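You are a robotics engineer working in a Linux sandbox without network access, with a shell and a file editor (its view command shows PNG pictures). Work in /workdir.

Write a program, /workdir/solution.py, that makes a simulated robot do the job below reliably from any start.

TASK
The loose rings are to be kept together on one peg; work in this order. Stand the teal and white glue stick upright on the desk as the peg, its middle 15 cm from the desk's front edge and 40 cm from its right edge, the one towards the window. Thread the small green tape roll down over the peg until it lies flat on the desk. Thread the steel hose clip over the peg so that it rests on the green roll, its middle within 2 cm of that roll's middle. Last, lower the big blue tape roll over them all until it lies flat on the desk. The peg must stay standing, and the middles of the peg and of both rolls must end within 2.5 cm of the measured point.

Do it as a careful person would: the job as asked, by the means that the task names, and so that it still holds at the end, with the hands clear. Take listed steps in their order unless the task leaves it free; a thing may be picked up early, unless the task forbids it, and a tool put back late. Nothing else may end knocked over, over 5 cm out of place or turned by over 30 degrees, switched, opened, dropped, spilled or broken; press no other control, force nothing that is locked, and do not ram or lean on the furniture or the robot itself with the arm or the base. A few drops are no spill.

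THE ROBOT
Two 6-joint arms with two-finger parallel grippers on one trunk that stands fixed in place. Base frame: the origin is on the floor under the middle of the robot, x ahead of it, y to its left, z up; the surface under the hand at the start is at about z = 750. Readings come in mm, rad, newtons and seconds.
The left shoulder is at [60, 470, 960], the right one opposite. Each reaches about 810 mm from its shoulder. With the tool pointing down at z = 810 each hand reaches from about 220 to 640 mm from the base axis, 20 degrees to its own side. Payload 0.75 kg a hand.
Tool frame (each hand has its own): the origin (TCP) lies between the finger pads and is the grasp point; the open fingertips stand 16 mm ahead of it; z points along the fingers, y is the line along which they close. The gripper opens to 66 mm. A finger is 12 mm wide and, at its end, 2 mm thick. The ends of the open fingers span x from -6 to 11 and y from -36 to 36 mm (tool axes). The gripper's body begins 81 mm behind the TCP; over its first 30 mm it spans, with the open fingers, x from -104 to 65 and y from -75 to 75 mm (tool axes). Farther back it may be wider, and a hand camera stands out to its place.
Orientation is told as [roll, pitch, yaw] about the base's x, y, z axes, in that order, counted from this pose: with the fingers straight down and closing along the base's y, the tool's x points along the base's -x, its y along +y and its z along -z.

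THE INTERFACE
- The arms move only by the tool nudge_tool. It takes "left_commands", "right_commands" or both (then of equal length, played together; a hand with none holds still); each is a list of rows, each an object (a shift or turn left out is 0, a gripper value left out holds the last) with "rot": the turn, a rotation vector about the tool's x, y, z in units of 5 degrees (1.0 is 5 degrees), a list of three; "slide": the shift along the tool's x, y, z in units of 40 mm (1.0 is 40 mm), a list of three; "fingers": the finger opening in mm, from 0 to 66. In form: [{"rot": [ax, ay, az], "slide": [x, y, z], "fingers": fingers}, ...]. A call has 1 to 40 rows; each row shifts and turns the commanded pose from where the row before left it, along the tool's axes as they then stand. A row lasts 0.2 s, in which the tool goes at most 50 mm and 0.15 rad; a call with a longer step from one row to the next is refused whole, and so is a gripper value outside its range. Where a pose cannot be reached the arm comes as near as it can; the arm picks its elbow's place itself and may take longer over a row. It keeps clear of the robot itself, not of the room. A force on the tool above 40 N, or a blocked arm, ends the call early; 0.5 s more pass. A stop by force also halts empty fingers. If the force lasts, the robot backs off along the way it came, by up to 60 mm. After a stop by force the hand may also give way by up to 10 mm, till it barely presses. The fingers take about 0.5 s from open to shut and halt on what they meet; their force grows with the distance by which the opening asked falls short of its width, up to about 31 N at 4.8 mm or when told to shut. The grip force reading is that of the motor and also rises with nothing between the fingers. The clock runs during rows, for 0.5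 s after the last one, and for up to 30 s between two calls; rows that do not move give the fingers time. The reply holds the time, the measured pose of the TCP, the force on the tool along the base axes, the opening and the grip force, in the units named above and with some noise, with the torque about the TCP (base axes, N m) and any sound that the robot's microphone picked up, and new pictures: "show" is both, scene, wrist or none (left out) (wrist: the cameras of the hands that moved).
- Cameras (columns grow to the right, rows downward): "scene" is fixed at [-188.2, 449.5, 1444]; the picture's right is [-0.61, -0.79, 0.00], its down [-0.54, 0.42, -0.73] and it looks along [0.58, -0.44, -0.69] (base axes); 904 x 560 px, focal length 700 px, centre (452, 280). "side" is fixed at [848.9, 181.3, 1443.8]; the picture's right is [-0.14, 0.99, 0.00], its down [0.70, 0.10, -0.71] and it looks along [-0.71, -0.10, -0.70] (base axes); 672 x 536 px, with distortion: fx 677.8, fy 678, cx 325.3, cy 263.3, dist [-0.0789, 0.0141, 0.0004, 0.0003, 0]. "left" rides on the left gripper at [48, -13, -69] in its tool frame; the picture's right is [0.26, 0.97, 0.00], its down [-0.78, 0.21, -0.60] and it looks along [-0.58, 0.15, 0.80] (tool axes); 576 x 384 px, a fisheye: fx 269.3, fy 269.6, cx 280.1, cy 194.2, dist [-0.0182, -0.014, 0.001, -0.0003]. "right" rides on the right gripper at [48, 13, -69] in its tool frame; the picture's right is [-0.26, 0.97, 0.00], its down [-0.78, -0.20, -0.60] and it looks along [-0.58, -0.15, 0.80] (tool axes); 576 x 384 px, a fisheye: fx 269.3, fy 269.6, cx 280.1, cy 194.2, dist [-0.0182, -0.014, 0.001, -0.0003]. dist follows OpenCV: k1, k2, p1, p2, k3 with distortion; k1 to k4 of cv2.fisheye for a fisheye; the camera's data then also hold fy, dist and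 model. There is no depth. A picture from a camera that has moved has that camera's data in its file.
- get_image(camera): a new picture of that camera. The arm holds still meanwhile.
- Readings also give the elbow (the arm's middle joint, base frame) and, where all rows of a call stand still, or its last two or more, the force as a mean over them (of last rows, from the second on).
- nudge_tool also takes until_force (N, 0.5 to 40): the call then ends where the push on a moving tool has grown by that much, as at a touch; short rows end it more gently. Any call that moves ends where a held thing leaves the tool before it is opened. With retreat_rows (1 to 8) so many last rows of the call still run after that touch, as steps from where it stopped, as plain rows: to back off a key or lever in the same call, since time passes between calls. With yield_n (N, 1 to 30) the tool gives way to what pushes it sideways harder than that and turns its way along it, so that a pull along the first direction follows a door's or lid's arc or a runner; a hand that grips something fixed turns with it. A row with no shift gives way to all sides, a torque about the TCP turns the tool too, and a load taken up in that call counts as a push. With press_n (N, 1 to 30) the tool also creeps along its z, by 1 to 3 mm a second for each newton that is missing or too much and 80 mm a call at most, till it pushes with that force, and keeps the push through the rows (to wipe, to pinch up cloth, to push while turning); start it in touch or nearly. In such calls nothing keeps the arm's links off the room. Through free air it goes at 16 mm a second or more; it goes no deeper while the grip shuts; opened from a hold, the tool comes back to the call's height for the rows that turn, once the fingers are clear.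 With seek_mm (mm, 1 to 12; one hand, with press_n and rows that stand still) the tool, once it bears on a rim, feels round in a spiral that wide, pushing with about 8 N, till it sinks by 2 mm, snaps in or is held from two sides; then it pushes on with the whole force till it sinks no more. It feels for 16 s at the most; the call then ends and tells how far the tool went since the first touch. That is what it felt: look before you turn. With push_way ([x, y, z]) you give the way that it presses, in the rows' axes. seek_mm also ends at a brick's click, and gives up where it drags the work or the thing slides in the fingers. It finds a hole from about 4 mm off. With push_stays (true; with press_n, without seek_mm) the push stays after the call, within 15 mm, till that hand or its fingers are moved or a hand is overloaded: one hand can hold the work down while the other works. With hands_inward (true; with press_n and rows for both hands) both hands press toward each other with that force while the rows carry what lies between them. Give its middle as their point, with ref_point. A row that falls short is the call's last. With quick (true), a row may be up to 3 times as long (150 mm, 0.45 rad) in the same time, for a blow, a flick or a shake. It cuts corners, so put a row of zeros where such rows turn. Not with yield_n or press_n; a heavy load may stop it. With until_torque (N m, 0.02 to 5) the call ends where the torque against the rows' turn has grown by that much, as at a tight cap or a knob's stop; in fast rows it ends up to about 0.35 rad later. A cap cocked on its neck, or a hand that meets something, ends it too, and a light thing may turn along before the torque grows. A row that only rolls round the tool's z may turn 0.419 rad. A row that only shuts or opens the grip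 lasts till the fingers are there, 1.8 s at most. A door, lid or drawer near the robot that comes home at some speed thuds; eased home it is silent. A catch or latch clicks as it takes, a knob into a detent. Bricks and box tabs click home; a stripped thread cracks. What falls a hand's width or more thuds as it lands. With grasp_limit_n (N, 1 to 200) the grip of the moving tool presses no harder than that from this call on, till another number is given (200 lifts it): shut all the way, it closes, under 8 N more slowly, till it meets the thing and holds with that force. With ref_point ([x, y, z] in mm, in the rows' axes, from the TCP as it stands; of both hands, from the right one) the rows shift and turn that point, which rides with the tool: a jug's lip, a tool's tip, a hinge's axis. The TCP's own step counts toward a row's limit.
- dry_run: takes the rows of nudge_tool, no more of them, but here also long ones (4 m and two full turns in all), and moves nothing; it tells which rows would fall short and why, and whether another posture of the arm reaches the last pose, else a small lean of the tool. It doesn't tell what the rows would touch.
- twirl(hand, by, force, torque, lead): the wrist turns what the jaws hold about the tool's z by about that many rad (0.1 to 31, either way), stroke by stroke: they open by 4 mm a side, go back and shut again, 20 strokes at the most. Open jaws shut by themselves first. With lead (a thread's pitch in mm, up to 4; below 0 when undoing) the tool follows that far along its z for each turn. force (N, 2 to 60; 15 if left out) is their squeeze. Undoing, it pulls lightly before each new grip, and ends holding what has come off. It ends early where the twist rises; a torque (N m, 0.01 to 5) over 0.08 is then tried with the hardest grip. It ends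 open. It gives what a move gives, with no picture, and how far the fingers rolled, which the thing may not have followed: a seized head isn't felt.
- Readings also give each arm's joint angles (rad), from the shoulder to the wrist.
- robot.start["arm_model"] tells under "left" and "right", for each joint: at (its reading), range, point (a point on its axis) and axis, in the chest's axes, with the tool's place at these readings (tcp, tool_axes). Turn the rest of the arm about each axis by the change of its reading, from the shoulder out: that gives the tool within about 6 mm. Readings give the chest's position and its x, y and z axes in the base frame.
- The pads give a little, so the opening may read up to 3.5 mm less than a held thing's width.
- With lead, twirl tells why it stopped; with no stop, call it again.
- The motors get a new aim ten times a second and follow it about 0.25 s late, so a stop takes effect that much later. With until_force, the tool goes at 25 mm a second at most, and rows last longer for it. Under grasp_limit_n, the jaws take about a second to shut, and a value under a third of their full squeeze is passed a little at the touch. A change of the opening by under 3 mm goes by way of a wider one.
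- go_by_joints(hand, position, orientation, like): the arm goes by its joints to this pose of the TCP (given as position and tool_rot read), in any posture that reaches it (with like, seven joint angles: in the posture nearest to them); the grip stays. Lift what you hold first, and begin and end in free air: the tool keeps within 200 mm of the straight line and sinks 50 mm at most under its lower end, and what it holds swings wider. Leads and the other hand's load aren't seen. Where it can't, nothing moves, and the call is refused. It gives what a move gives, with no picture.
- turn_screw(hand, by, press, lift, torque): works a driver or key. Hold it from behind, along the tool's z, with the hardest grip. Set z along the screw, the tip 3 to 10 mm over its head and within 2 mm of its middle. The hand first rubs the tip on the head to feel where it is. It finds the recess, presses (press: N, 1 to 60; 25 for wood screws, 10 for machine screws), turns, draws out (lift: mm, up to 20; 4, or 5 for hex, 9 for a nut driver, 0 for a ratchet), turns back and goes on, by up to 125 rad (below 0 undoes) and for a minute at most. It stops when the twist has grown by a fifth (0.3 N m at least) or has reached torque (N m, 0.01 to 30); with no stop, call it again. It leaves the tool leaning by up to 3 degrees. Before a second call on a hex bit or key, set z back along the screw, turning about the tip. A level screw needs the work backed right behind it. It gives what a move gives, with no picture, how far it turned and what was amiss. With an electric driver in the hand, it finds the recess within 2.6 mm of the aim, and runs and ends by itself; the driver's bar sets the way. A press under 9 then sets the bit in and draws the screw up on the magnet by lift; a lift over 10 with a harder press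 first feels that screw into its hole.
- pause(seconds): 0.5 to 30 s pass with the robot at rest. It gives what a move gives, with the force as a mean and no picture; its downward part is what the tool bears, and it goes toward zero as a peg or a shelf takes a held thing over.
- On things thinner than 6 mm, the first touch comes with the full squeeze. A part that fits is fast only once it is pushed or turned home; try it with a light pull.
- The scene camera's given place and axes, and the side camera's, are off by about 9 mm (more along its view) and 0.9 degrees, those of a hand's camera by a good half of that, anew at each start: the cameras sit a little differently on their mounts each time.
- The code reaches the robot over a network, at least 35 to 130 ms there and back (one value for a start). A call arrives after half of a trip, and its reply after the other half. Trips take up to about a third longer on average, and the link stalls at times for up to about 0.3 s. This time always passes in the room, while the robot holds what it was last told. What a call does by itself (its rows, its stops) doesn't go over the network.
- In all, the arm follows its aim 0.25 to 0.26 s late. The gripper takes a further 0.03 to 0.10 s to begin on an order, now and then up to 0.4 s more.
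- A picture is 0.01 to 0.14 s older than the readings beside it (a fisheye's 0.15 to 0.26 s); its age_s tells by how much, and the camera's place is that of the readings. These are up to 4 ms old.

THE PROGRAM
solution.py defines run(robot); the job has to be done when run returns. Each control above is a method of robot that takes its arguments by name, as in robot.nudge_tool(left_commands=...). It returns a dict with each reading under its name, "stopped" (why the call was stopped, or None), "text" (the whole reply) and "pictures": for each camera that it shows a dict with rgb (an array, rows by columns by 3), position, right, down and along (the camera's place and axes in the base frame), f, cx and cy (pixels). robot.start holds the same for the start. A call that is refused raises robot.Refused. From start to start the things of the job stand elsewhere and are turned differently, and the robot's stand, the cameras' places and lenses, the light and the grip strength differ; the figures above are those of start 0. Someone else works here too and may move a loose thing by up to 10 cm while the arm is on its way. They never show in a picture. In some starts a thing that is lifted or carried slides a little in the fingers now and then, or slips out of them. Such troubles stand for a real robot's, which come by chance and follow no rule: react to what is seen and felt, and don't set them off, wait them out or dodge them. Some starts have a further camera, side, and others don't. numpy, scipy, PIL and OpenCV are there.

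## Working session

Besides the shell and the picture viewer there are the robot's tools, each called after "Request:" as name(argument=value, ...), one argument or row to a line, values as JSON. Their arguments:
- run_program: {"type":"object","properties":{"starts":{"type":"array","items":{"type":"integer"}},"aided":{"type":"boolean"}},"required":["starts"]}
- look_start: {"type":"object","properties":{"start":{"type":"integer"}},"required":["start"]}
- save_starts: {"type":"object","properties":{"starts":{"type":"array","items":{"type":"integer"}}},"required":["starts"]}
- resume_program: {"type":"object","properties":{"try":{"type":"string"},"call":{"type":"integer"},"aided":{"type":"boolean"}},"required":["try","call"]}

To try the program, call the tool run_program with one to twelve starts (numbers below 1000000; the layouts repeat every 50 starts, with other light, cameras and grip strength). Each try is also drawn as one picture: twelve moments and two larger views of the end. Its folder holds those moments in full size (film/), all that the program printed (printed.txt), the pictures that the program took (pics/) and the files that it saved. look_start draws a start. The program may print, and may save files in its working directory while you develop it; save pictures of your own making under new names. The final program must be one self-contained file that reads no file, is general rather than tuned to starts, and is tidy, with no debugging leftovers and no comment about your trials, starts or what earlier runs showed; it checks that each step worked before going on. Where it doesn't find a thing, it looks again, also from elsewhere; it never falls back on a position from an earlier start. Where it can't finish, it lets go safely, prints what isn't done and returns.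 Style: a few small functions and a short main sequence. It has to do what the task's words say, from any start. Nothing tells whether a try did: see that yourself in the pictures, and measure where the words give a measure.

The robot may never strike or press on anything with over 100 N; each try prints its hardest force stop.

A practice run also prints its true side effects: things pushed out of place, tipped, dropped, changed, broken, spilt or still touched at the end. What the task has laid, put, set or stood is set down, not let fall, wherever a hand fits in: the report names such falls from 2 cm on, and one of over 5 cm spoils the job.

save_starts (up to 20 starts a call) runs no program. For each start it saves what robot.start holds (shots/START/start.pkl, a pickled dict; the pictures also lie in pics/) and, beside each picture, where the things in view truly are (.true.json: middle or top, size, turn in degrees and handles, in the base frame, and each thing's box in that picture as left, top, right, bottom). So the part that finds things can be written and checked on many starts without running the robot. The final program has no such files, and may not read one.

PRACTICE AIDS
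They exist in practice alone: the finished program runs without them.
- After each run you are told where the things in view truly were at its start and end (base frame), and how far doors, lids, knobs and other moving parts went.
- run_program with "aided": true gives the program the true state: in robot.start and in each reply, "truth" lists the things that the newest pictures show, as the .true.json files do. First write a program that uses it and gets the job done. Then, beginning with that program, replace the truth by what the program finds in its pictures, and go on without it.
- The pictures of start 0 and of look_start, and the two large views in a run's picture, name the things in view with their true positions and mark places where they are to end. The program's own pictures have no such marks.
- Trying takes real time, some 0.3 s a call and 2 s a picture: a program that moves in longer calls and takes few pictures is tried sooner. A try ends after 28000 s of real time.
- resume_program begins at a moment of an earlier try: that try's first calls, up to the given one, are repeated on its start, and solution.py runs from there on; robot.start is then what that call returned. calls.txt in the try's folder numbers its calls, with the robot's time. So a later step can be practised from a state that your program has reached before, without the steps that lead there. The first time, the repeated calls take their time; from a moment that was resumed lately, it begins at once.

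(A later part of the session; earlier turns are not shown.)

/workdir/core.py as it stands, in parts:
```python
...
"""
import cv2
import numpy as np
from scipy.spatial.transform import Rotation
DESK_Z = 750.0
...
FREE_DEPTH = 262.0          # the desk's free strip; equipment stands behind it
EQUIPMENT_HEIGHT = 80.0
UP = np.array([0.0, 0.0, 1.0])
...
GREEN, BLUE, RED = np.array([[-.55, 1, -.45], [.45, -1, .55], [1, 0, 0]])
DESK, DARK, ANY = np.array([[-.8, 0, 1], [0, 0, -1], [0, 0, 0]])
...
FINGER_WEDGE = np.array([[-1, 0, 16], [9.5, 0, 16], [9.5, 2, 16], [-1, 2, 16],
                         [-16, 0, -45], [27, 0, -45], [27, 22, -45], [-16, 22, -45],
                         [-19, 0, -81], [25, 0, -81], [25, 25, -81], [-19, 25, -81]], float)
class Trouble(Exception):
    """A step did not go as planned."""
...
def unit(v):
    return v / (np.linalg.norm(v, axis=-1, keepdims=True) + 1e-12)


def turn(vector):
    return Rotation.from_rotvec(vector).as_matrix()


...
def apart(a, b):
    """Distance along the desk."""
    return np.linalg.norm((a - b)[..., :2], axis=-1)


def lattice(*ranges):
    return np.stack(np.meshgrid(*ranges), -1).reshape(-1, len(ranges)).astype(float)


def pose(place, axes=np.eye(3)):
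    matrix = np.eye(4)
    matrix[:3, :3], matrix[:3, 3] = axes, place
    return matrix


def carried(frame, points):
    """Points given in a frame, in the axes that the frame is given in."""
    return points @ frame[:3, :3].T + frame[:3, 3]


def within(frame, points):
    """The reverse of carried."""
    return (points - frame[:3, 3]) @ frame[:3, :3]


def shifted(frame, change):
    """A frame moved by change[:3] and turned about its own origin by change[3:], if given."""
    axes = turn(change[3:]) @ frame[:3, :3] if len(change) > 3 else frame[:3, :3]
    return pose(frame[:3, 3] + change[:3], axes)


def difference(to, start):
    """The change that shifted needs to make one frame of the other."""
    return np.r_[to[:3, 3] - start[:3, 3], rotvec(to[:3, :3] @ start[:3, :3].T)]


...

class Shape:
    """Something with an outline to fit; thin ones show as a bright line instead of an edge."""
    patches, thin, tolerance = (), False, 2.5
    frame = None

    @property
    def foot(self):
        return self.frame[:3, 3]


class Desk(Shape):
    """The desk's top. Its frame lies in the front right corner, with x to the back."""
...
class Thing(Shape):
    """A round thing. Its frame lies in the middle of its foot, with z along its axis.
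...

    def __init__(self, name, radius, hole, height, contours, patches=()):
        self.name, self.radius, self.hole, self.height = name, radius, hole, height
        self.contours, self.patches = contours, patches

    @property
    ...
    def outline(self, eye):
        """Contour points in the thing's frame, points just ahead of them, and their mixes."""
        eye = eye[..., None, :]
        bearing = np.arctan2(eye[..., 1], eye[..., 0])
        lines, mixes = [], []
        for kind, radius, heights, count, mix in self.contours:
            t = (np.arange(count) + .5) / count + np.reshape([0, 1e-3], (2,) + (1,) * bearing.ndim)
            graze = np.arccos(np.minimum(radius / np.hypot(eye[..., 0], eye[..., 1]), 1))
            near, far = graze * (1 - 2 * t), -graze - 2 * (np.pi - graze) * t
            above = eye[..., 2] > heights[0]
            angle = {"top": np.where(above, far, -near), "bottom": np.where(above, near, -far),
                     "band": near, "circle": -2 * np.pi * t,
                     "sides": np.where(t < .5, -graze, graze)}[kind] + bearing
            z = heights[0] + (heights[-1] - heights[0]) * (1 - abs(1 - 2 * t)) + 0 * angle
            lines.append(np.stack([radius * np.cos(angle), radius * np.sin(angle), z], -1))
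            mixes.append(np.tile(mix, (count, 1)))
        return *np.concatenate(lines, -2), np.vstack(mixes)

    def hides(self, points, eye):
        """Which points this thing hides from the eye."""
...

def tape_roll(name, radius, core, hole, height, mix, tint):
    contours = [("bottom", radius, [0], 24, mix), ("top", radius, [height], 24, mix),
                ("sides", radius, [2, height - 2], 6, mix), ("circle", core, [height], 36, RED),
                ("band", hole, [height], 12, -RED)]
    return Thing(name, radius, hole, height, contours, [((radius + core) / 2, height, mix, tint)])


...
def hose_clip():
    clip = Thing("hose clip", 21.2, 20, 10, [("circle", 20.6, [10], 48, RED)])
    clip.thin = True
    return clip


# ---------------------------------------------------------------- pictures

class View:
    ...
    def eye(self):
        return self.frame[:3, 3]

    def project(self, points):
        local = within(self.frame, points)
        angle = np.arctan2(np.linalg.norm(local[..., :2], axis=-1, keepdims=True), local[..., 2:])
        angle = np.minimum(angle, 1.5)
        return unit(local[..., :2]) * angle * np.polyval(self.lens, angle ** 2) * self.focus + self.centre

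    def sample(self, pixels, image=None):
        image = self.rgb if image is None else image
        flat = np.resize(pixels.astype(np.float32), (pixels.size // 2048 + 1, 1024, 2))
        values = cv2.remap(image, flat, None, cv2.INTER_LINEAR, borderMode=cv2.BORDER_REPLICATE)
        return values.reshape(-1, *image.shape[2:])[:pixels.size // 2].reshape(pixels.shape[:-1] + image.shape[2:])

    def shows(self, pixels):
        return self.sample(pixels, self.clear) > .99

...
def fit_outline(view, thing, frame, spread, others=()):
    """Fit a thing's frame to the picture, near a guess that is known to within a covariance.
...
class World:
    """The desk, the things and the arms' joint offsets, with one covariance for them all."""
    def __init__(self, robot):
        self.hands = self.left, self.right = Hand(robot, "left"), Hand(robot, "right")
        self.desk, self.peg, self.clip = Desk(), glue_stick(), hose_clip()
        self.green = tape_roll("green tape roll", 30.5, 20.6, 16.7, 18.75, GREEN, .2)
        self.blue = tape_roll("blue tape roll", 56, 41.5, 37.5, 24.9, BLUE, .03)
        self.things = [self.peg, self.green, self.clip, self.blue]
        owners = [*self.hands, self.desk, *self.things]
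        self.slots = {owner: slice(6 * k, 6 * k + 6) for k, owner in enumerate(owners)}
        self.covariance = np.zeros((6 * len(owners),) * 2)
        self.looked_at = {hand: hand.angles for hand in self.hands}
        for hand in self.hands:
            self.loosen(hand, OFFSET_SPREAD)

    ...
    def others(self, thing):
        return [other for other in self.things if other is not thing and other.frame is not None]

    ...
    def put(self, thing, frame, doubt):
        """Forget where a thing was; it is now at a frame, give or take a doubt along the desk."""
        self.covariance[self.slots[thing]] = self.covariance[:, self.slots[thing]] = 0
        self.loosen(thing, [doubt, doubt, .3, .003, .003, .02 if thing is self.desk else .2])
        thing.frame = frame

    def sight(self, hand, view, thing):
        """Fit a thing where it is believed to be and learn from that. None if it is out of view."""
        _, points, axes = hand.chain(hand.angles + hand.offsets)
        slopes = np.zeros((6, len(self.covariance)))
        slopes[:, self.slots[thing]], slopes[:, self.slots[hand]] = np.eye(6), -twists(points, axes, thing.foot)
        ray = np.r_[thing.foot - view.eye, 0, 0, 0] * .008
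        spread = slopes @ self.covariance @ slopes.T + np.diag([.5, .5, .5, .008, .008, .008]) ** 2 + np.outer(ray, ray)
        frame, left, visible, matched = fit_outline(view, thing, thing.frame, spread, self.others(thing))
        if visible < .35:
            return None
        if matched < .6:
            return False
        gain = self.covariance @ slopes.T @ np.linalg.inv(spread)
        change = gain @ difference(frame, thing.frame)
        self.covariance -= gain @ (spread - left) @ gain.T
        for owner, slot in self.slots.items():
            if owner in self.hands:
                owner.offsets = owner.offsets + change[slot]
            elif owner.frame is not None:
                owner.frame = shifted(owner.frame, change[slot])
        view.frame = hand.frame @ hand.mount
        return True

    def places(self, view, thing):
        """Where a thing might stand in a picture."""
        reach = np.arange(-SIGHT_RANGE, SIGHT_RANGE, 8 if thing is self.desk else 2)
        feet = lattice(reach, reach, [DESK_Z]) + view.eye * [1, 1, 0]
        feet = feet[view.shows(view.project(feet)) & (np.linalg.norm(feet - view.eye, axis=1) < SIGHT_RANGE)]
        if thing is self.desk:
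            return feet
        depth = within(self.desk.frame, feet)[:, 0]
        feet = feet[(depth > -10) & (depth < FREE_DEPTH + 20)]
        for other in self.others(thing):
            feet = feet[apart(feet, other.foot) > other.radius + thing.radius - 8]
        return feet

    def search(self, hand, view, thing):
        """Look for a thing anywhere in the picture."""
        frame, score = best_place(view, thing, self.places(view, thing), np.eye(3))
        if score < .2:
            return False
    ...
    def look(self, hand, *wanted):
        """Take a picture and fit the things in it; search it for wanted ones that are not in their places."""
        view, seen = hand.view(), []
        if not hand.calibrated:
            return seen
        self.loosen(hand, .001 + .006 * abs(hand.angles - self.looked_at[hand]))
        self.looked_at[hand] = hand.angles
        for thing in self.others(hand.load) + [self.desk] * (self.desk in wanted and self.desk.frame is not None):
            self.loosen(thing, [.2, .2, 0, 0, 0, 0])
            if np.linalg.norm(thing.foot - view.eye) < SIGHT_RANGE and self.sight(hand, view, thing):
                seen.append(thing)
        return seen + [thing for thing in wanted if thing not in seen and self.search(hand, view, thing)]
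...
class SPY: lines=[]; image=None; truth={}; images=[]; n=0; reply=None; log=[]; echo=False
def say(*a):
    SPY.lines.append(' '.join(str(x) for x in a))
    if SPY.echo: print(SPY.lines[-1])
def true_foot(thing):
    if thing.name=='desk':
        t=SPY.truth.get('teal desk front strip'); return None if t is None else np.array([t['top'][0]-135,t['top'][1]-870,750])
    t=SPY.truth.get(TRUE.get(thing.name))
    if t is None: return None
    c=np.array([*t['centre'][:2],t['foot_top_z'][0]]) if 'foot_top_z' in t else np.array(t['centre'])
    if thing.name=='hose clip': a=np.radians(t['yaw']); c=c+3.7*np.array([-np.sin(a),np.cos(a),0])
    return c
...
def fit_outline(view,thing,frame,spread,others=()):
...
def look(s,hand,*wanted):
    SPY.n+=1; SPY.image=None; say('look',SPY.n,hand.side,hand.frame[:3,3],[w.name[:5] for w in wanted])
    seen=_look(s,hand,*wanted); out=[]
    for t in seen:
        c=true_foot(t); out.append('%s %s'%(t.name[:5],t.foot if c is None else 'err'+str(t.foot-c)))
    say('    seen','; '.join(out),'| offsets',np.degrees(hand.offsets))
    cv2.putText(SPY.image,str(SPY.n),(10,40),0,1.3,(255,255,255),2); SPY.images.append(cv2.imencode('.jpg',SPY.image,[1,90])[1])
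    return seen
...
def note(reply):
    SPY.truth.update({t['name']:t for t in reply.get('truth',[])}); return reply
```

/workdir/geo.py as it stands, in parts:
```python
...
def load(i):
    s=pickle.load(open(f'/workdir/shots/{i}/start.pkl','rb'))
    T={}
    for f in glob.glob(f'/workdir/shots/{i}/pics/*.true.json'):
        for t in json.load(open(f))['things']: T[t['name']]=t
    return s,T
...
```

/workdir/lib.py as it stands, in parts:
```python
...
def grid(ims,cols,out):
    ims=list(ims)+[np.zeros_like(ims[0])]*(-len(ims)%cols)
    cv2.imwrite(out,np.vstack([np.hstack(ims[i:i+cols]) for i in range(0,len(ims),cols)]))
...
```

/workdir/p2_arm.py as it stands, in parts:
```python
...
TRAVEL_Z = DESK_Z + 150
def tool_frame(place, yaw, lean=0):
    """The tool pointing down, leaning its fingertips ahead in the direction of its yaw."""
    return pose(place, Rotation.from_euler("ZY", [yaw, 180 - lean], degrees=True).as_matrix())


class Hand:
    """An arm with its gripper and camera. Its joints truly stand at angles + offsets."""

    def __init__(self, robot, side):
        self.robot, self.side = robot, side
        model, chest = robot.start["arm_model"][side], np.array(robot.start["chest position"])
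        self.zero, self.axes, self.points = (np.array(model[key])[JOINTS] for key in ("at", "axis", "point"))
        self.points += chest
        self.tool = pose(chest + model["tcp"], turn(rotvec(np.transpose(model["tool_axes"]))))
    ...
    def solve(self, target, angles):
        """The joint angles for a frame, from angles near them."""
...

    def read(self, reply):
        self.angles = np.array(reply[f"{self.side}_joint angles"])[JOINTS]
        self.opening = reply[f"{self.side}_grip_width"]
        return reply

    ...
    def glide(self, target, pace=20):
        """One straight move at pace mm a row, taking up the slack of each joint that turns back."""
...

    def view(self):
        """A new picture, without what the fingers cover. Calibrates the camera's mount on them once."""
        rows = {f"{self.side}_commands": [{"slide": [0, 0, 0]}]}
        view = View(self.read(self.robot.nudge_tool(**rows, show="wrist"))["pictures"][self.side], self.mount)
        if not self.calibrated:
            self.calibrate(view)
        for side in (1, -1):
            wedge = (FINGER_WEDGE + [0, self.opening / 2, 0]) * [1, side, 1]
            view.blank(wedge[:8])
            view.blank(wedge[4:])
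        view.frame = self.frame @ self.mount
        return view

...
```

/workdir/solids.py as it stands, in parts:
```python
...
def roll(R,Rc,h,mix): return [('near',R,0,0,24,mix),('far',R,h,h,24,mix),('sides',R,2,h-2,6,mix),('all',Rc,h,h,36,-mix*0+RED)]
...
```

```bash
cd /workdir && python3 - <<'E'
s=open('p1_vision.py').read()
s=s.replace("graze = np.arccos(np.minimum(radius / np.hypot(eye[..., 0], eye[..., 1]), 1))","graze = np.arccos(radius / np.maximum(np.hypot(eye[..., 0], eye[..., 1]), radius))")
s=s.replace("import cv2\n","from collections import namedtuple\n\nimport cv2\n")
s=s.replace('''class Shape:''','''# How a thing is held: the finger openings on it, before and after, the height of the pinch over the
# thing's foot and its distance from the axis, and the leans of the tool, best first.
Hold = namedtuple("Hold", "width before after height radius leans")


class Shape:''')
s=s.replace('''    def __init__(self, name, radius, hole, height, contours, patches=()):
        self.name, self.radius, self.hole, self.height = name, radius, hole, height
        self.contours, self.patches = contours, patches
''','''    yaws = range(0, 360, 10)

    def __init__(self, name, radius, hole, height, hold, contours, patches=()):
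        self.name, self.radius, self.hole, self.height = name, radius, hole, height
        self.hold, self.contours, self.patches = hold, contours, patches
''')
a=s.index("def tape_roll"); b=s.index("# ---------------------------------------------------------------- pictures")
s=s[:a].rstrip()+'''

    def clearance(self, points):
        local = within(self.frame, points)
        return np.maximum(np.hypot(local[..., 0], local[..., 1]) - self.radius,
                          abs(local[..., 2] - self.height / 2) - self.height / 2).min(-1)


class Clip(Thing):
    """The hose clip. Its frame's x points at the screw housing, which the fingers must miss."""
    thin, yaws = True, [yaw + side for yaw in range(-30, 31, 10) for side in (0, 180)]

    def __init__(self):
        super().__init__("hose clip", 21.2, 20, 11, Hold(42, 62, 56, 10, 0, (15, 5, 25, -5)),
                         [("circle", 20.6, [10], 48, RED)])

    def clearance(self, points):
        return np.minimum(super().clearance(points), super().clearance(points - 8 * self.frame[:3, 0]))

    def find_housing(self, view, others):
        angles = np.radians(np.arange(0, 360, 5))
        points = self.foot + np.c_[25 * np.cos(angles), 25 * np.sin(angles), 0 * angles + 10]
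        pixels = view.project(points)
        red = view.sample(pixels)[:, 0] * view.shows(pixels)
        for other in others:
            red[other.hides(points, view.eye)] = 0
        smooth = sum(np.roll(red, k) for k in range(-4, 5)) / 9
        if smooth.max() > np.median(red) + 40:
            self.frame = pose(self.foot, turn(UP * angles[smooth.argmax()]))


def tape_roll(name, radius, core, hole, height, hold, mix, tint):
    contours = [("bottom", radius, [0], 24, mix), ("top", radius, [height], 24, mix),
                ("sides", radius, [2, height - 2], 6, mix), ("circle", core, [height], 36, RED),
                ("band", hole, [height], 12, -RED)]
    return Thing(name, radius, hole, height, hold, contours, [((radius + core) / 2, height, mix, tint)])


def green_roll():
    return tape_roll("green tape roll", 30.5, 20.6, 16.7, 18.75, Hold(61, 66, 66, 13, 0, (20, 10, 30, 0)), GREEN, .2)


def blue_roll():
    return tape_roll("blue tape roll", 56, 41.5, 37.5, 24.9, Hold(18.5, 40, 25, 21, 46.8, (25, 20, 30, 15)), BLUE, .03)


def glue_stick():
    contours = [("bottom", 12.6, [0], 8, ANY), ("sides", 12.45, [3, 56], 28, ANY),
                ("sides", 12.1, [60, 90], 16, ANY), ("band", 12.1, [57.8], 12, -RED),
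                ("top", 11.65, [94.5], 10, ANY)]
    patches = [(5, 78, [-1, 1, 0], .15), (5, 78, [0, 1, -1], -.26), (5, 25, [1, 0, -1], -.4)]
    return Thing("glue stick", 12.5, 0, 97, Hold(24.2, 66, 55, 72, 0, (15, 25, 5, 35)), contours, patches)


'''+s[b:]
open('p1_vision.py','w').write(s)

s=open('p2_arm.py').read()
s=s.replace('''class Hand:''','''def gripper_points(opening):
    """Points on the fingers and on the underside of the gripper and its cameras, in the tool's axes."""
    finger = np.vstack([np.linspace(FINGER_WEDGE[:4], FINGER_WEDGE[4:8], 9),
                        np.linspace(FINGER_WEDGE[4:8], FINGER_WEDGE[8:], 4)]).reshape(-1, 3) + [0, opening / 2, 0]
    return np.vstack([finger, finger * [1, -1, 1], lattice(range(-24, 25, 12), range(-75, 76, 15), [-81]),
                      lattice([38, 50, 62], range(-24, 25, 12), [-58]), lattice(range(-104, -30, 15), [-20, 0, 20], [-100])])


class Hand:''')
s=s.replace('''    def read(self, reply):''','''    def strain(self, frame):
        """How awkward a frame is for the arm, there and at the height of travel; infinite if out of reach."""
        strains = []
        for rise in (0, max(TRAVEL_Z - frame[2, 3], 0)):
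            arm = carried(frame, within(self.tool, self.points[4])) + UP * rise - self.points[1]
            reach, out = np.linalg.norm(arm), unit(arm * [1, 1, 0])
            if not 230 < reach < 582:
                return np.inf
            droop = np.arccos(reach / 606) - np.arcsin(arm[2] / reach)
            bend = -frame[:3, 2] @ (UP * np.cos(droop) + out * np.sin(droop))
            yaw = np.arccos(np.clip(frame[:3, 1] @ np.cross(UP, out), -1, 1))
            if bend < .3 or yaw > 2.2:
                return np.inf
            strains.append(np.exp((reach - 580) / 20) + np.exp((.3 - bend) / .12) + .25 * yaw ** 2)
        return max(strains)

    def read(self, reply):''')
s=s.replace('''    def view(self):''','''    def move(self, target, tolerance=1.2):
        """Go slowly to a frame and correct until the readings agree; give up where something is in the way."""
        push = 0
        for _ in range(4):
            error = self.glide(target, 8)
            push += max(error[2] - 1, 0)
            if push > 14:
                raise Trouble(f"something is in the {self.side} hand's way")
            if np.hypot(*error[:2]) < tolerance and abs(error[2]) < 2.5:
                break

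    def rise(self):
        for _ in range(3):
            if self.frame[2, 3] < TRAVEL_Z - 6:
                self.glide(shifted(self.frame, UP * (TRAVEL_Z - self.frame[2, 3])), 10)

    def travel(self, target):
        """Go over all things to a frame, or to the place above it."""
        self.rise()
        self.glide(shifted(target, UP * max(TRAVEL_Z - target[2, 3], 0)))

    def fingers(self, opening):
        self.play([{"fingers": opening}])

    def view(self):''')
open('p2_arm.py','w').write(s)

s=open('p3_world.py').read()
a=s.index("        self.desk, self.peg, self.clip"); b=s.index("        owners = ")
s=s[:a]+'''        self.things = self.peg, self.green, self.clip, self.blue = glue_stick(), green_roll(), Clip(), blue_roll()
        self.desk = Desk()
'''+s[b:]
s=s.replace('''        view.frame = hand.frame @ hand.mount
        return True
''','''        view.frame = hand.frame @ hand.mount
        if thing is self.clip and thing.foot[2] < DESK_Z + 5:
            thing.find_housing(view, self.others(thing))
        return True

    def follow(self, hand, view):
        """See how the held thing now sits in the fingers. False if it cannot be made out."""
        thing = hand.load
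        if hand.opening < thing.hold.width - 7:
            hand.load = thing.frame = None
            raise Trouble(f"the {thing.name} slipped out of the fingers")
        thing.frame = hand.frame @ hand.grip
        axes = np.kron(np.eye(2), hand.frame[:3, :3])
        spread = axes @ np.diag([3, 1, 3, .02, .08, .02]) ** 2 @ axes.T
        frame, _, visible, matched = fit_outline(view, thing, thing.frame, spread, self.others(thing))
        if visible < .2 or matched < .6:
            return False
        thing.frame, hand.grip = frame, np.linalg.solve(hand.frame, frame)
        return True
''')
s=s.replace('''        for thing in self.others(hand.load)''','''        if hand.load and self.follow(hand, view):
            seen.append(hand.load)
        for thing in self.others(hand.load)''')
open('p3_world.py','w').write(s)
E
cat > p4_job.py <<'E'


# ---------------------------------------------------------------- looking around

PINCH = np.array([4.0, 0.0, 10.0])      # the middle of the pads' contact, in the tool's axes
PARKED = {"left": tool_frame([300, 380, 980], -20), "right": tool_frame([300, -380, 980], 20)}
CORNER_POSTS = [(350, -330, -70), (340, -400, -50), (400, -300, -80), (400, -430, -90)]
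POSTS = [("right", 330, -300, 45), ("right", 330, -130, 50), ("left", 320, 330, -10), ("left", 330, 220, -45),
         ("left", 380, 430, -60), ("right", 320, -200, 0), ("right", 330, -380, 10), ("right", 420, -220, 80),
         ("left", 320, 120, 0), ("left", 330, 400, 30), ("left", 420, 250, -80), ("right", 320, -30, 20)]


def call_on(world, hand):
    """Take the other hand out of this one's way."""
    for other in world.hands:
        if other is not hand and apart(other.frame[:3, 3], PARKED[other.side][:3, 3]) > 40:
            other.travel(PARKED[other.side])


def find_desk(world):
    hand, sightings = world.right, 0
    call_on(world, hand)
    for x, y, yaw in CORNER_POSTS * 2:
        hand.travel(tool_frame([x, y, TRAVEL_Z + 20], yaw))
        sightings += world.desk in world.look(hand, world.desk)
        if sightings == 2:
            return
    raise Trouble("the desk's corner was not found")


def find_things(world):
    """Look from one post after the other till no thing is missing."""
    for side, x, y, yaw in POSTS:
        missing = [thing for thing in (world.blue, world.green, world.peg, world.clip) if thing.frame is None]
        if not missing:
            return
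        hand = getattr(world, side)
        call_on(world, hand)
        hand.travel(tool_frame([x, y, TRAVEL_Z], yaw))
        world.look(hand, *missing)
    for thing in world.things:
        if thing.frame is None:
            raise Trouble(f"the {thing.name} was not found")


# ---------------------------------------------------------------- planning

def grips(thing):
    """The tool's frames on a thing, in the thing's frame, each with a cost."""
    hold = thing.hold
    for rank, lean in enumerate(hold.leans):
        for side in {hold.radius, -hold.radius}:
            yield rank * .15, tool_frame([0, side, hold.height], 0, lean) @ pose(-PINCH)


def best_turn(world, hand, thing, frame, grip, opening, yaws):
    """Turn a grip round a thing at a frame; gives the least cost, by room and reach, and the tool's frame."""
    tools = np.array([frame @ tool_frame(0, yaw, 180) @ grip for yaw in yaws])
    points = np.array([carried(tool, gripper_points(opening)) for tool in tools])
    depth, _, height = within(world.desk.frame, points).T
    room = np.array([np.maximum(FREE_DEPTH - depth, height - EQUIPMENT_HEIGHT).min(0)]
                    + [other.clearance(points) for other in world.others(thing)])
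    costs = np.where(room > 0, 3 * np.exp(-abs(room) / 7), np.inf).sum(0) + [hand.strain(tool) for tool in tools]
    return costs.min(), tools[costs.argmin()]


def plan(world, hands, thing, spot):
    """The best hand to bring a thing to a spot, with its frames there and at the thing; None if there is none."""
    best, least = None, np.inf
    for hand in hands:
        for cost, grip in grips(thing):
            to_take, take = best_turn(world, hand, thing, thing.frame, grip, thing.hold.before, thing.yaws)
            to_give, give = best_turn(world, hand, thing, pose(spot), grip, thing.hold.width, Thing.yaws)
            if cost + to_take + to_give < least:
                best, least = (hand, take, give), cost + to_take + to_give
    return best


def free_spots(world, thing, hands):
    """Empty places on the desk for a thing, the roomiest and easiest to reach for these hands first."""
    depths = np.arange(thing.radius + 20, FREE_DEPTH - thing.radius - 20, 15)
    spots = carried(world.desk.frame, lattice(depths, range(100, 900, 15), [0]))
    room = apart(spots, world.goal) - (world.green.radius if thing is world.blue else world.blue.radius) * (thing is not world.peg)
    for other in world.others(thing):
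        room = np.minimum(room, apart(spots, other.foot) - other.radius)
    room -= thing.radius
    reach = np.max([apart(spots, hand.points[1]) for hand in hands], 0)
    order = np.argsort(np.exp(-room / 15) * 3 + np.exp((reach - 620) / 30))
    return spots[order[room[order] > 10]][:60:4]


# ---------------------------------------------------------------- handling

def pick(world, hand, thing, tool):
    """Come down on a thing with open fingers, looking at each step, and grip it."""
    planned = thing.frame
    call_on(world, hand)
    hand.travel(tool)
    hand.fingers(thing.hold.before)
    for height in (70, 40, 22, 0, None):
        if thing not in world.look(hand, thing):
            thing.frame = None
            raise Trouble(f"the {thing.name} is not where it was")
        moved = difference(thing.frame, planned)
        if np.linalg.norm(moved[:3]) > 12 or np.linalg.norm(moved[3:]) > .35:
            raise Trouble(f"the {thing.name} has moved")
        if height is not None:
            hand.move(shifted(tool, moved[:3] + UP * height), 1.2 + height / 40)
    hand.fingers(0)
    if not -5 < hand.opening - thing.hold.width < 3:
        hand.fingers(thing.hold.before)
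        raise Trouble(f"the fingers missed the {thing.name}")
    hand.load, hand.grip = thing, np.linalg.solve(hand.frame, thing.frame)
    world.look(hand)
    hand.rise()


def level(hand, tool, foot):
    """A frame near the tool's that has the held thing upright with its foot at a place."""
    axes = turn(np.cross((tool @ hand.grip)[:3, 2], UP)) @ tool[:3, :3]
    return pose(foot - axes @ hand.grip[:3, 3], axes)


def place(world, hand, tool, seat):
    """Lower the held thing, looking at each step, till it bears on its seat, and let go."""
    thing = hand.load
    world.look(hand)
    hand.travel(tool)
    heights = [h for h in (106, 88, 60, 38, 24, 10) if seat()[2] + 4 < DESK_Z + h < (hand.frame @ hand.grip)[2, 3]]
    for height in heights:
        world.look(hand)
        hand.move(level(hand, tool, np.r_[seat()[:2], DESK_Z + height]))
    world.look(hand)
    for _ in range(3):
        gap = hand.glide(level(hand, tool, seat() - 2.5 * UP), 4)[2] - 2.5
        if gap < 1:
            break
    if gap > 3:
        raise Trouble(f"the {thing.name} does not go down")
    frame = hand.frame @ hand.grip
    hand.fingers(thing.hold.after)
    hand.load = None
    world.put(thing, pose(np.r_[frame[:2, 3], seat()[2]], turn(UP * np.arctan2(frame[1, 0], frame[0, 0]))), 2)
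    world.look(hand)
    hand.rise()
    world.look(hand)


def seat_of(world, thing):
    """Where a thing's foot belongs."""
    if thing is world.peg:
        return world.goal
    if thing is world.blue:
        return world.green.foot
    return world.peg.foot + UP * world.green.height * (thing is world.clip)


def is_seated(world, thing):
    play = 12 if thing is world.peg else thing.hole - (world.green if thing is world.blue else world.peg).radius + 3
    return thing.upright and np.linalg.norm(thing.foot - seat_of(world, thing)) < play


def advance(world, thing):
    """Bring a thing to its seat, or else clear the way or bring it within the right hand's reach."""
    later = world.things[world.things.index(thing) + 1:]
    in_way = [ring for ring in later if apart(ring.foot, world.goal) < ring.radius + max(thing.radius, 25) + 10]
    way = None if in_way else plan(world, [world.right], thing, seat_of(world, thing))
    if way:
        pick(world, way[0], thing, way[1])
        return place(world, way[0], way[2], lambda: seat_of(world, thing))
    thing = in_way[-1] if in_way else thing
    for spot in free_spots(world, thing, world.hands):
        way = plan(world, world.hands, thing, spot)
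        if way:
            pick(world, way[0], thing, way[1])
            return place(world, way[0], way[2], lambda: spot)
    raise Trouble(f"no hand can move the {thing.name}")


def run(robot):
    world = World(robot)
    find_desk(world)
    for _ in range(14):
        find_things(world)
        thing = next((thing for thing in world.things if not is_seated(world, thing)), None)
        if thing is None:
            break
        try:
            advance(world, thing)
        except Trouble as trouble:
            print(trouble)
            for hand in world.hands:
                hand.rise()
                if hand.load:
                    return
E
cat > shim.py <<'E'
import traceback as _tb
class _Robot:
    def __init__(s,r): s.r=r; s.start=note(r.start); s.Refused=r.Refused; s.n=0; SPY.log.append(('start',{},s.strip(r.start)))
    def strip(s,reply):
        c=dict(reply); c['pictures']={k:{a:b for a,b in v.items() if a!='rgb'} for k,v in reply.get('pictures',{}).items()}; c['call']=s.n; return c
    def __getattr__(s,name):
        def call(**k):
            r=note(getattr(s.r,name)(**k)); s.n+=1; SPY.call=s.n; SPY.log.append((name,k,s.strip(r))); SPY.reply=r
            if r.get('stopped'): say('!!! stopped',r['stopped'])
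            extra=[l for l in r['text'].split('\n') if l.split(':')[0] not in r]
            if extra: say('!!! text',extra)
            return r
        return call
def _wrap(owner,name,fmt):
    f=getattr(owner,name) if owner else globals()[name]
    def g(*a,**k):
        if not owner: say('==',name,fmt(a,None),'call',getattr(SPY,'call',0))
        r=f(*a,**k)
        if owner: say('   ',name,fmt(a,r))
        return r
    setattr(owner,name,g) if owner else globals().__setitem__(name,g)
def _yl(T): return '%s yaw %.0f lean %.0f'%(T[:3,3],np.degrees(np.arctan2(-T[0,1],T[1,1])),np.degrees(np.arcsin(-T[2,0])))
_wrap(Hand,'glide',lambda a,r:'%s %s err %s t=%.0f'%(a[0].side,_yl(a[1]),r,SPY.reply['time_s']))
_wrap(Hand,'fingers',lambda a,r:'%s -> %s'%(a[1],a[0].opening))
_wrap(None,'pick',lambda a,r:'%s %s %s'%(a[1].side,a[2].name,_yl(a[3])))
_wrap(None,'place',lambda a,r:'%s %s %s'%(a[1].side,a[1].load.name,_yl(a[2])))
_print=print
def print(*a): say('PRINT',*a); _print(*a)
_run=run
def run(robot):
    try: _run(_Robot(robot))
    except Exception: say(_tb.format_exc()); _print(_tb.format_exc()[-400:])
    open('out.txt','w').write('\n'.join(SPY.lines)); _pk.dump(SPY.log,open('log.pkl','wb')); _pk.dump(SPY.images,open('overlays.pkl','wb'))
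E
cat > build.sh <<'E'
#!/bin/sh
cd /workdir
cat p1_vision.py p2_arm.py p3_world.py p4_job.py > final.py
cat final.py spy.py > core.py
if [ "$1" = dev ]; then cat core.py shim.py > solution.py; else cp final.py solution.py; fi
python3 -m py_compile solution.py
E
cat > ov.py <<'E'
# python3 ov.py RUNDIR first last [scale cols] -> tmp/a.png
import sys,pickle,cv2
from lib import grid
I=pickle.load(open(sys.argv[1]+'/overlays.pkl','rb')); ks=[k for a in sys.argv[2].split(',') for k in range(int(a.split('-')[0]),int(a.split('-')[-1])+1)]
sc=float(sys.argv[3]) if len(sys.argv)>3 else .5; cols=int(sys.argv[4]) if len(sys.argv)>4 else 3
grid([cv2.resize(cv2.imdecode(I[k-1],1),None,fx=sc,fy=sc,interpolation=cv2.INTER_AREA) for k in ks if k<=len(I)],cols,'tmp/a.png')
E
chmod +x build.sh; ./build.sh dev
cat > t_plan.py <<'E'
from core import *
from geo import load
import time
class Rb: pass
def yl(T): return 'yaw %.0f lean %.0f'%(np.degrees(np.arctan2(-T[0,1],T[1,1])),np.degrees(np.arcsin(-T[2,0])))
for i in range(40):
    rb=Rb(); rb.start,T=load(i); SPY.truth=T; W=World(rb)
    try:
        for t in (W.desk,*W.things): t.frame=pose(true_foot(t))
    except Exception: print(i,'no truth'); continue
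    W.clip.frame=pose(W.clip.foot,turn(UP*np.radians(T['hose clip']['yaw']-83)))
    out=[];t0=time.time()
    import core
    def pick(w,h,t,tool): h.load=t; out.append('%s:%s %s'%(t.name[:4],h.side[0],yl(tool).replace('yaw ','').replace(' lean ','/')))
    def place(w,h,tool,seat): h.load.frame=pose(seat()); out.append('> %s %s;'%(yl(tool).replace('yaw ','').replace(' lean ','/'),'' if is_seated(w,h.load) else seat()[:2].round())); h.load=None
    core.pick,core.place=pick,place
    try:
        for k in range(10):
            thing=next((t for t in W.things if not is_seated(W,t)),None)
            if thing is None: break
            advance(W,thing)
    except Trouble as e: out.append(str(e))
    print(i,' '.join(out),'%.0fs'%(time.time()-t0))
E
python3 t_plan.py
```

```text
0 glue:l -20/15 > -60/15 [282.   5.]; glue:r 60/15 > 50/15 ; gree:r 20/20 > 30/20 ; hose:r 49/5 > 50/5 ; blue:l 40/20 > -40/20 [326.  35.]; blue:r 50/25 > 20/25 ; 3s
1 glue:r 50/15 > 50/15 ; gree:r 50/10 > 40/10 ; hose:r 6/5 > 40/5 ; blue:r 80/30 > -0/30 ; 1s
2 glue:l -10/15 > -60/15 [282.   5.]; glue:r 60/15 > 50/15 ; gree:r 40/20 > 70/20 ; hose:r 103/5 > 50/5 ; blue:l 10/20 > -40/20 [326.  35.]; blue:r 50/25 > 20/25 ; 3s
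3 glue:r 40/25 > 30/25 ; gree:l -20/10 > -60/10 [300.  35.]; gree:r 60/20 > 30/20 ; hose:r 9/5 > 50/5 ; blue:l 40/20 > -40/20 [326.  35.]; blue:r 50/25 > 20/25 ; 3s
4 glue:r 20/35 > 10/35 ; gree:r 60/30 > 10/30 ; hose:r 30/15 > 50/15 ; blue:l 50/20 > -30/20 [326.  70.]; blue:r 70/25 > 40/25 ; 2s
5 glue:l -30/15 > -60/15 [282.  -5.]; glue:r 60/15 > 50/15 ; gree:r 60/30 > 10/30 ; hose:r -8/15 > 50/15 ; blue:l 40/20 > -30/20 [326.  70.]; blue:r 70/25 > 40/25 ; 3s
6 glue:r 20/25 > 50/25 ; gree:r 50/30 > -0/30 ; hose:r 59/5 > 40/5 ; blue:l -80/20 > -60/20 [376.  35.]; blue:r 60/25 > 30/25 ; 2s
7 glue:r 20/35 > -0/35 ; gree:l -40/10 > -60/10 [350.  20.]; gree:r 60/20 > 40/20 ; hose:r 43/15 > 50/15 ; blue:l 30/20 > -40/20 [376.  35.]; blue:r 60/25 > 30/25 ; 3s
8 glue:r 30/15 > 50/15 ; gree:r 70/30 > -20/30 ; hose:r 16/5 > 40/5 ; blue:l 20/20 > -50/20 [326.  15.]; blue:r 40/25 > -0/25 ; 3s
9 glue:r 10/15 > 50/15 ; gree:r 10/20 > 10/20 ; hose:r 34/5 > 40/5 ; blue:l 20/20 > -50/20 [326.  15.]; blue:r 40/25 > -0/25 ; 3s
10 glue:r 50/25 > 30/25 ; gree:r 70/20 > 30/20 ; hose:r -56/25 > 10/25 ; blue:l -0/20 > -40/20 [326.  35.]; blue:r 50/25 > 20/25 ; 2s
11 glue:r 40/25 > 30/25 ; gree:r 70/20 > 30/20 ; hose:r -0/5 > 50/5 ; blue:l 30/20 > -40/20 [326.  35.]; blue:r 50/25 > 20/25 ; 2s
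12 glue:r 40/25 > 30/25 ; gree:r 60/20 > 30/20 ; hose:r 14/5 > 50/5 ; blue:l 40/20 > -40/20 [326.  35.]; blue:r 50/25 > 20/25 ; 2s
13 glue:l -0/15 > -60/15 [282.   5.]; glue:r 60/15 > 50/15 ; gree:r 40/30 > -10/30 ; hose:r 32/5 > 50/5 ; blue:r 90/30 > 10/30 ; 1s
14 glue:r 30/25 > 80/25 ; gree:r 80/10 > 40/10 ; hose:r 53/15 > 40/15 ; blue:l 10/20 > -50/20 [326.  15.]; blue:r 40/25 > -0/25 ; 2s
15 glue:r 10/25 > 30/25 ; gree:r 70/30 > -10/30 ; hose:r 44/5 > 50/5 ; blue:l 20/20 > -40/20 [326.  35.]; blue:r 50/25 > 20/25 ; 2s
16 glue:l -10/15 > -60/15 [332.  15.]; glue:r 60/15 > 40/15 ; gree:r 10/20 > 20/20 ; hose:r 24/5 > 40/5 ; blue:r 80/30 > -0/30 ; 1s
17 glue:r 50/25 > 30/25 ; gree:r 70/10 > 50/10 ; hose:r 38/5 > 50/5 ; blue:l -0/20 > -40/20 [326.  35.]; blue:r 50/25 > 20/25 ; 2s
18 glue:r 10/35 > 100/35 ; gree:r 70/30 > -10/30 ; hose:r -6/5 > 50/5 ; blue:l 10/20 > -40/20 [326.  35.]; blue:r 50/25 > 20/25 ; 1s
19 glue:l -40/15 > -60/15 [332.  40.]; glue:r 60/25 > 50/25 ; gree:r 40/20 > 50/20 ; hose:r 37/15 > 50/15 ; blue:l 10/20 > -30/20 [376.  70.]; blue:r 80/25 > 50/25 ; 2s
20 glue:r 50/35 > 100/35 ; gree:r 70/20 > 30/20 ; hose:r 42/5 > 50/5 ; blue:l 40/20 > -40/20 [326.  35.]; blue:r 50/25 > 20/25 ; 2s
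21 glue:r 20/15 > 50/15 ; gree:r 90/10 > 30/10 ; hose:r 36/5 > 40/5 ; blue:r 80/30 > -0/30 ; 1s
22 glue:r 40/25 > 30/25 ; gree:r 70/30 > -10/30 ; hose:r 63/5 > 50/5 ; blue:l -90/20 > -80/20 [326.  35.]; blue:r 50/25 > 20/25 ; 1s
23 glue:r 50/35 > -10/35 ; gree:r 50/10 > 40/10 ; hose:r -27/5 > 40/5 ; blue:l -90/20 > -60/20 [376.   0.]; blue:r 40/25 > 10/25 ; 2s
24 glue:l -0/15 > -60/15 [332. -10.]; glue:r 60/15 > 50/15 ; gree:r 60/30 > -0/30 ; hose:r 22/15 > 50/15 ; blue:l 40/20 > -40/20 [376.  35.]; blue:r 60/25 > 30/25 ; 2s
25 glue:l -30/15 > -60/15 [332.  10.]; glue:r 60/25 > 50/25 ; gree:r 50/30 > 20/30 ; hose:r -20/15 > 50/15 ; blue:l 30/20 > -30/20 [376.  70.]; blue:r 80/25 > 50/25 ; 2s
26 glue:r 60/25 > 30/25 ; gree:l -70/10 > -60/10 [300.  35.]; gree:r 60/20 > 30/20 ; hose:r -12/5 > 50/5 ; blue:l 10/20 > -40/20 [326.  35.]; blue:r 50/25 > 20/25 ; 3s
27 glue:l -0/15 > -70/15 [282. -65.]; glue:r 60/15 > 50/15 ; gree:r 30/20 > 50/20 ; hose:r -33/15 > 50/15 ; blue:l 10/20 > -30/20 [326.  70.]; blue:r 70/25 > 40/25 ; 3s
28 glue:r 60/35 > 10/35 ; gree:r 70/30 > 10/30 ; hose:r 15/15 > 50/15 ; blue:l -100/20 > -80/20 [326.  70.]; blue:r 70/25 > 40/25 ; 2s
29 glue:l -30/15 > -60/15 [282.  -5.]; glue:r 60/15 > 50/15 ; gree:l -50/10 > -60/10 [300.  55.]; gree:r 60/20 > 50/20 ; hose:r 72/15 > 50/15 ; blue:l 50/20 > -30/20 [326.  70.]; blue:r 70/25 > 40/25 ; 4s
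30 glue:l -30/15 > -60/15 [332.  -5.]; glue:r 70/25 > 50/25 ; gree:l -50/10 > -60/10 [350.  40.]; gree:r 50/20 > 50/20 ; hose:r 56/15 > 50/15 ; blue:l -90/20 > -70/20 [376.  70.]; blue:r 80/25 > 50/25 ; 4s
31 glue:r 30/25 > 80/25 ; gree:r 40/30 > -20/30 ; hose:r 33/5 > 40/5 ; blue:r 90/30 > -0/30 ; 1s
32 glue:l -10/35 > -0/35 [332.  50.]; glue:r 60/15 > 50/15 ; gree:r 30/20 > 40/20 ; hose:r -36/25 > 20/25 ; blue:l -0/20 > -40/20 [376.  35.]; blue:r 60/25 > 30/25 ; 3s
33 glue:l -0/15 > -60/15 [282.   0.]; glue:r 60/15 > 50/15 ; gree:r -10/20 > 10/20 ; hose:r -6/5 > 40/5 ; blue:l 10/20 > -50/20 [326.  15.]; blue:r 40/25 > -0/25 ; 3s
34 glue:r 10/25 > 30/25 ; gree:r 40/10 > 50/10 ; hose:r 46/5 > 50/5 ; blue:l 10/20 > -40/20 [326.  35.]; blue:r 50/25 > 20/25 ; 2s
35 glue:r 10/25 > 30/25 ; gree:r 70/30 > -10/30 ; hose:r 79/5 > 50/5 ; blue:l 40/20 > -40/20 [326.  35.]; blue:r 50/25 > 20/25 ; 2s
36 glue:r 60/25 > 80/25 ; gree:r 30/10 > 40/10 ; hose:r 33/5 > 40/5 ; blue:l 20/20 > -50/20 [326.  15.]; blue:r 40/25 > -0/25 ; 1s
37 glue:l -0/15 > -60/15 [282.  55.]; glue:r 70/15 > 50/15 ; gree:r 30/20 > 50/20 ; hose:r 12/15 > 50/15 ; blue:l 40/20 > -30/20 [326.  70.]; blue:r 70/25 > 40/25 ; 2s
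38 glue:l -0/15 > -70/15 [282. -40.]; glue:r 60/15 > 50/15 ; gree:r 70/20 > 30/20 ; hose:r 2/5 > 50/5 ; blue:l 10/20 > -40/20 [326.  35.]; blue:r 50/25 > 20/25 ; 3s
39 glue:l -10/15 > -70/15 [282.  -5.]; glue:r 60/15 > 50/15 ; gree:r 50/20 > 50/20 ; hose:r 13/15 > 50/15 ; blue:l 10/15 > -50/15 [326.  70.]; blue:r 70/25 > 40/25 ; 2s
```

Request:
run_program(
  starts=[1],
  aided=true,
)

```text
start 1: the program ran to its end; ended at 288 s after 204 calls; force stops 0; side effects: none; picture: runs/011_start1/film.png
truly, at the start (base frame, mm): glue stick middle [432.0, -36.0, 798.0], turned -31.0 degrees; teal desk front strip top [385.0, 350.0, 750.0], turned -90.0 degrees; insulating tape middle [282.0, -83.0, 759.0], turned 51.0 degrees; hose clip middle [471.0, -300.0, 756.0], turned -61.0 degrees; masking tape middle [436.0, 98.0, 762.0], turned 78.0 degrees; blue-spot cap middle [561.0, 33.0, 821.0], turned -90.0 degrees; mode dial middle [546.0, 131.0, 802.0], turned to 0.0 degrees (shut 0.0, open 60.0); blue-topped cylinder middle [561.0, 33.0, 789.0], turned -90.0 degrees; speed dial middle [546.0, 196.0, 802.0], turned to 90.0 degrees (shut 0.0, open 180.0); green-spot cap middle [561.0, -39.0, 821.0], turned -40.0 degrees; emergency stop button middle [608.0, 129.0, 819.0], slid to 0.0 (shut 0.0, open 6.0); green-topped cylinder middle [561.0, -39.0, 789.0], turned -40.0 degrees; yellow-spot cap middle [629.0, 33.0, 821.0], turned 10.0 degrees; rear belt selector middle [546.0, 262.0, 802.0], turned to 0.0 degrees (shut -45.0, open 45.0); reset button middle [609.0, 180.0, 794.0], slid to -0.0 (shut 0.0, open 3.0); reject bin middle [595.0, -285.0, 775.0], turned -90.0 degrees
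truly, at the end (base frame, mm): glue stick middle [403.0, -112.0, 798.0], turned -31.0 degrees; teal desk front strip top [385.0, 350.0, 750.0], turned -90.0 degrees; insulating tape middle [403.0, -113.0, 759.0], turned 41.0 degrees; hose clip middle [402.0, -117.0, 775.0], turned -27.0 degrees; masking tape middle [404.0, -109.0, 762.0], turned 7.0 degrees; green-spot cap middle [561.0, -39.0, 821.0], turned -40.0 degrees; green-topped cylinder middle [561.0, -39.0, 789.0], turned -40.0 degrees; blue-spot cap middle [561.0, 33.0, 821.0], turned -90.0 degrees; blue-topped cylinder middle [561.0, 33.0, 789.0], turned -90.0 degrees; orange-spot cap middle [629.0, -39.0, 821.0], turned 60.0 degrees; grey test piece tray middle [595.0, -3.0, 759.0], turned -90.0 degrees; pass bin middle [595.0, -155.0, 775.0], turned -90.0 degrees; orange-topped cylinder middle [629.0, -39.0, 789.0], turned 60.0 degrees; yellow-spot cap middle [629.0, 33.0, 821.0], turned 10.0 degrees; mode dial middle [546.0, 131.0, 802.0], turned to 0.0 degrees (shut 0.0, open 60.0); yellow-topped cylinder middle [629.0, 33.0, 789.0], turned 10.0 degrees
truly, parts that move: mode dial turns from 0 (shut) to 60 (open) degrees: 0 at the start, 0 to 0 on the way, 0 at the end; speed dial turns from 0 (shut) to 180 (open) degrees: 90 at the start, 90 to 90 on the way, 90 at the end; emergency stop button slides from 0 (shut) to 6 (open) mm: 0 at the start, 0 to 0 on the way, 0 at the end; rear belt selector turns from -45 (shut) to 45 (open) degrees: 0 at the start, 0 to 0 on the way, 0 at the end; reset button slides from 0 (shut) to 3 (open) mm: -0 at the start, -0 to -0 on the way, -0 at the end; front belt selector turns from -45 (shut) to 45 (open) degrees: 0 at the start, 0 to 0 on the way, 0 at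 the end; power switch turns from -11 (shut) to 11 (open) degrees: 11 at the start, 11 to 11 on the way, 11 at the end; jog button slides from 0 (shut) to 3 (open) mm: -0 at the start, -0 to -0 on the way, -0 at the end
the hose clip has moved
the hose clip has moved
the hose clip has moved
```

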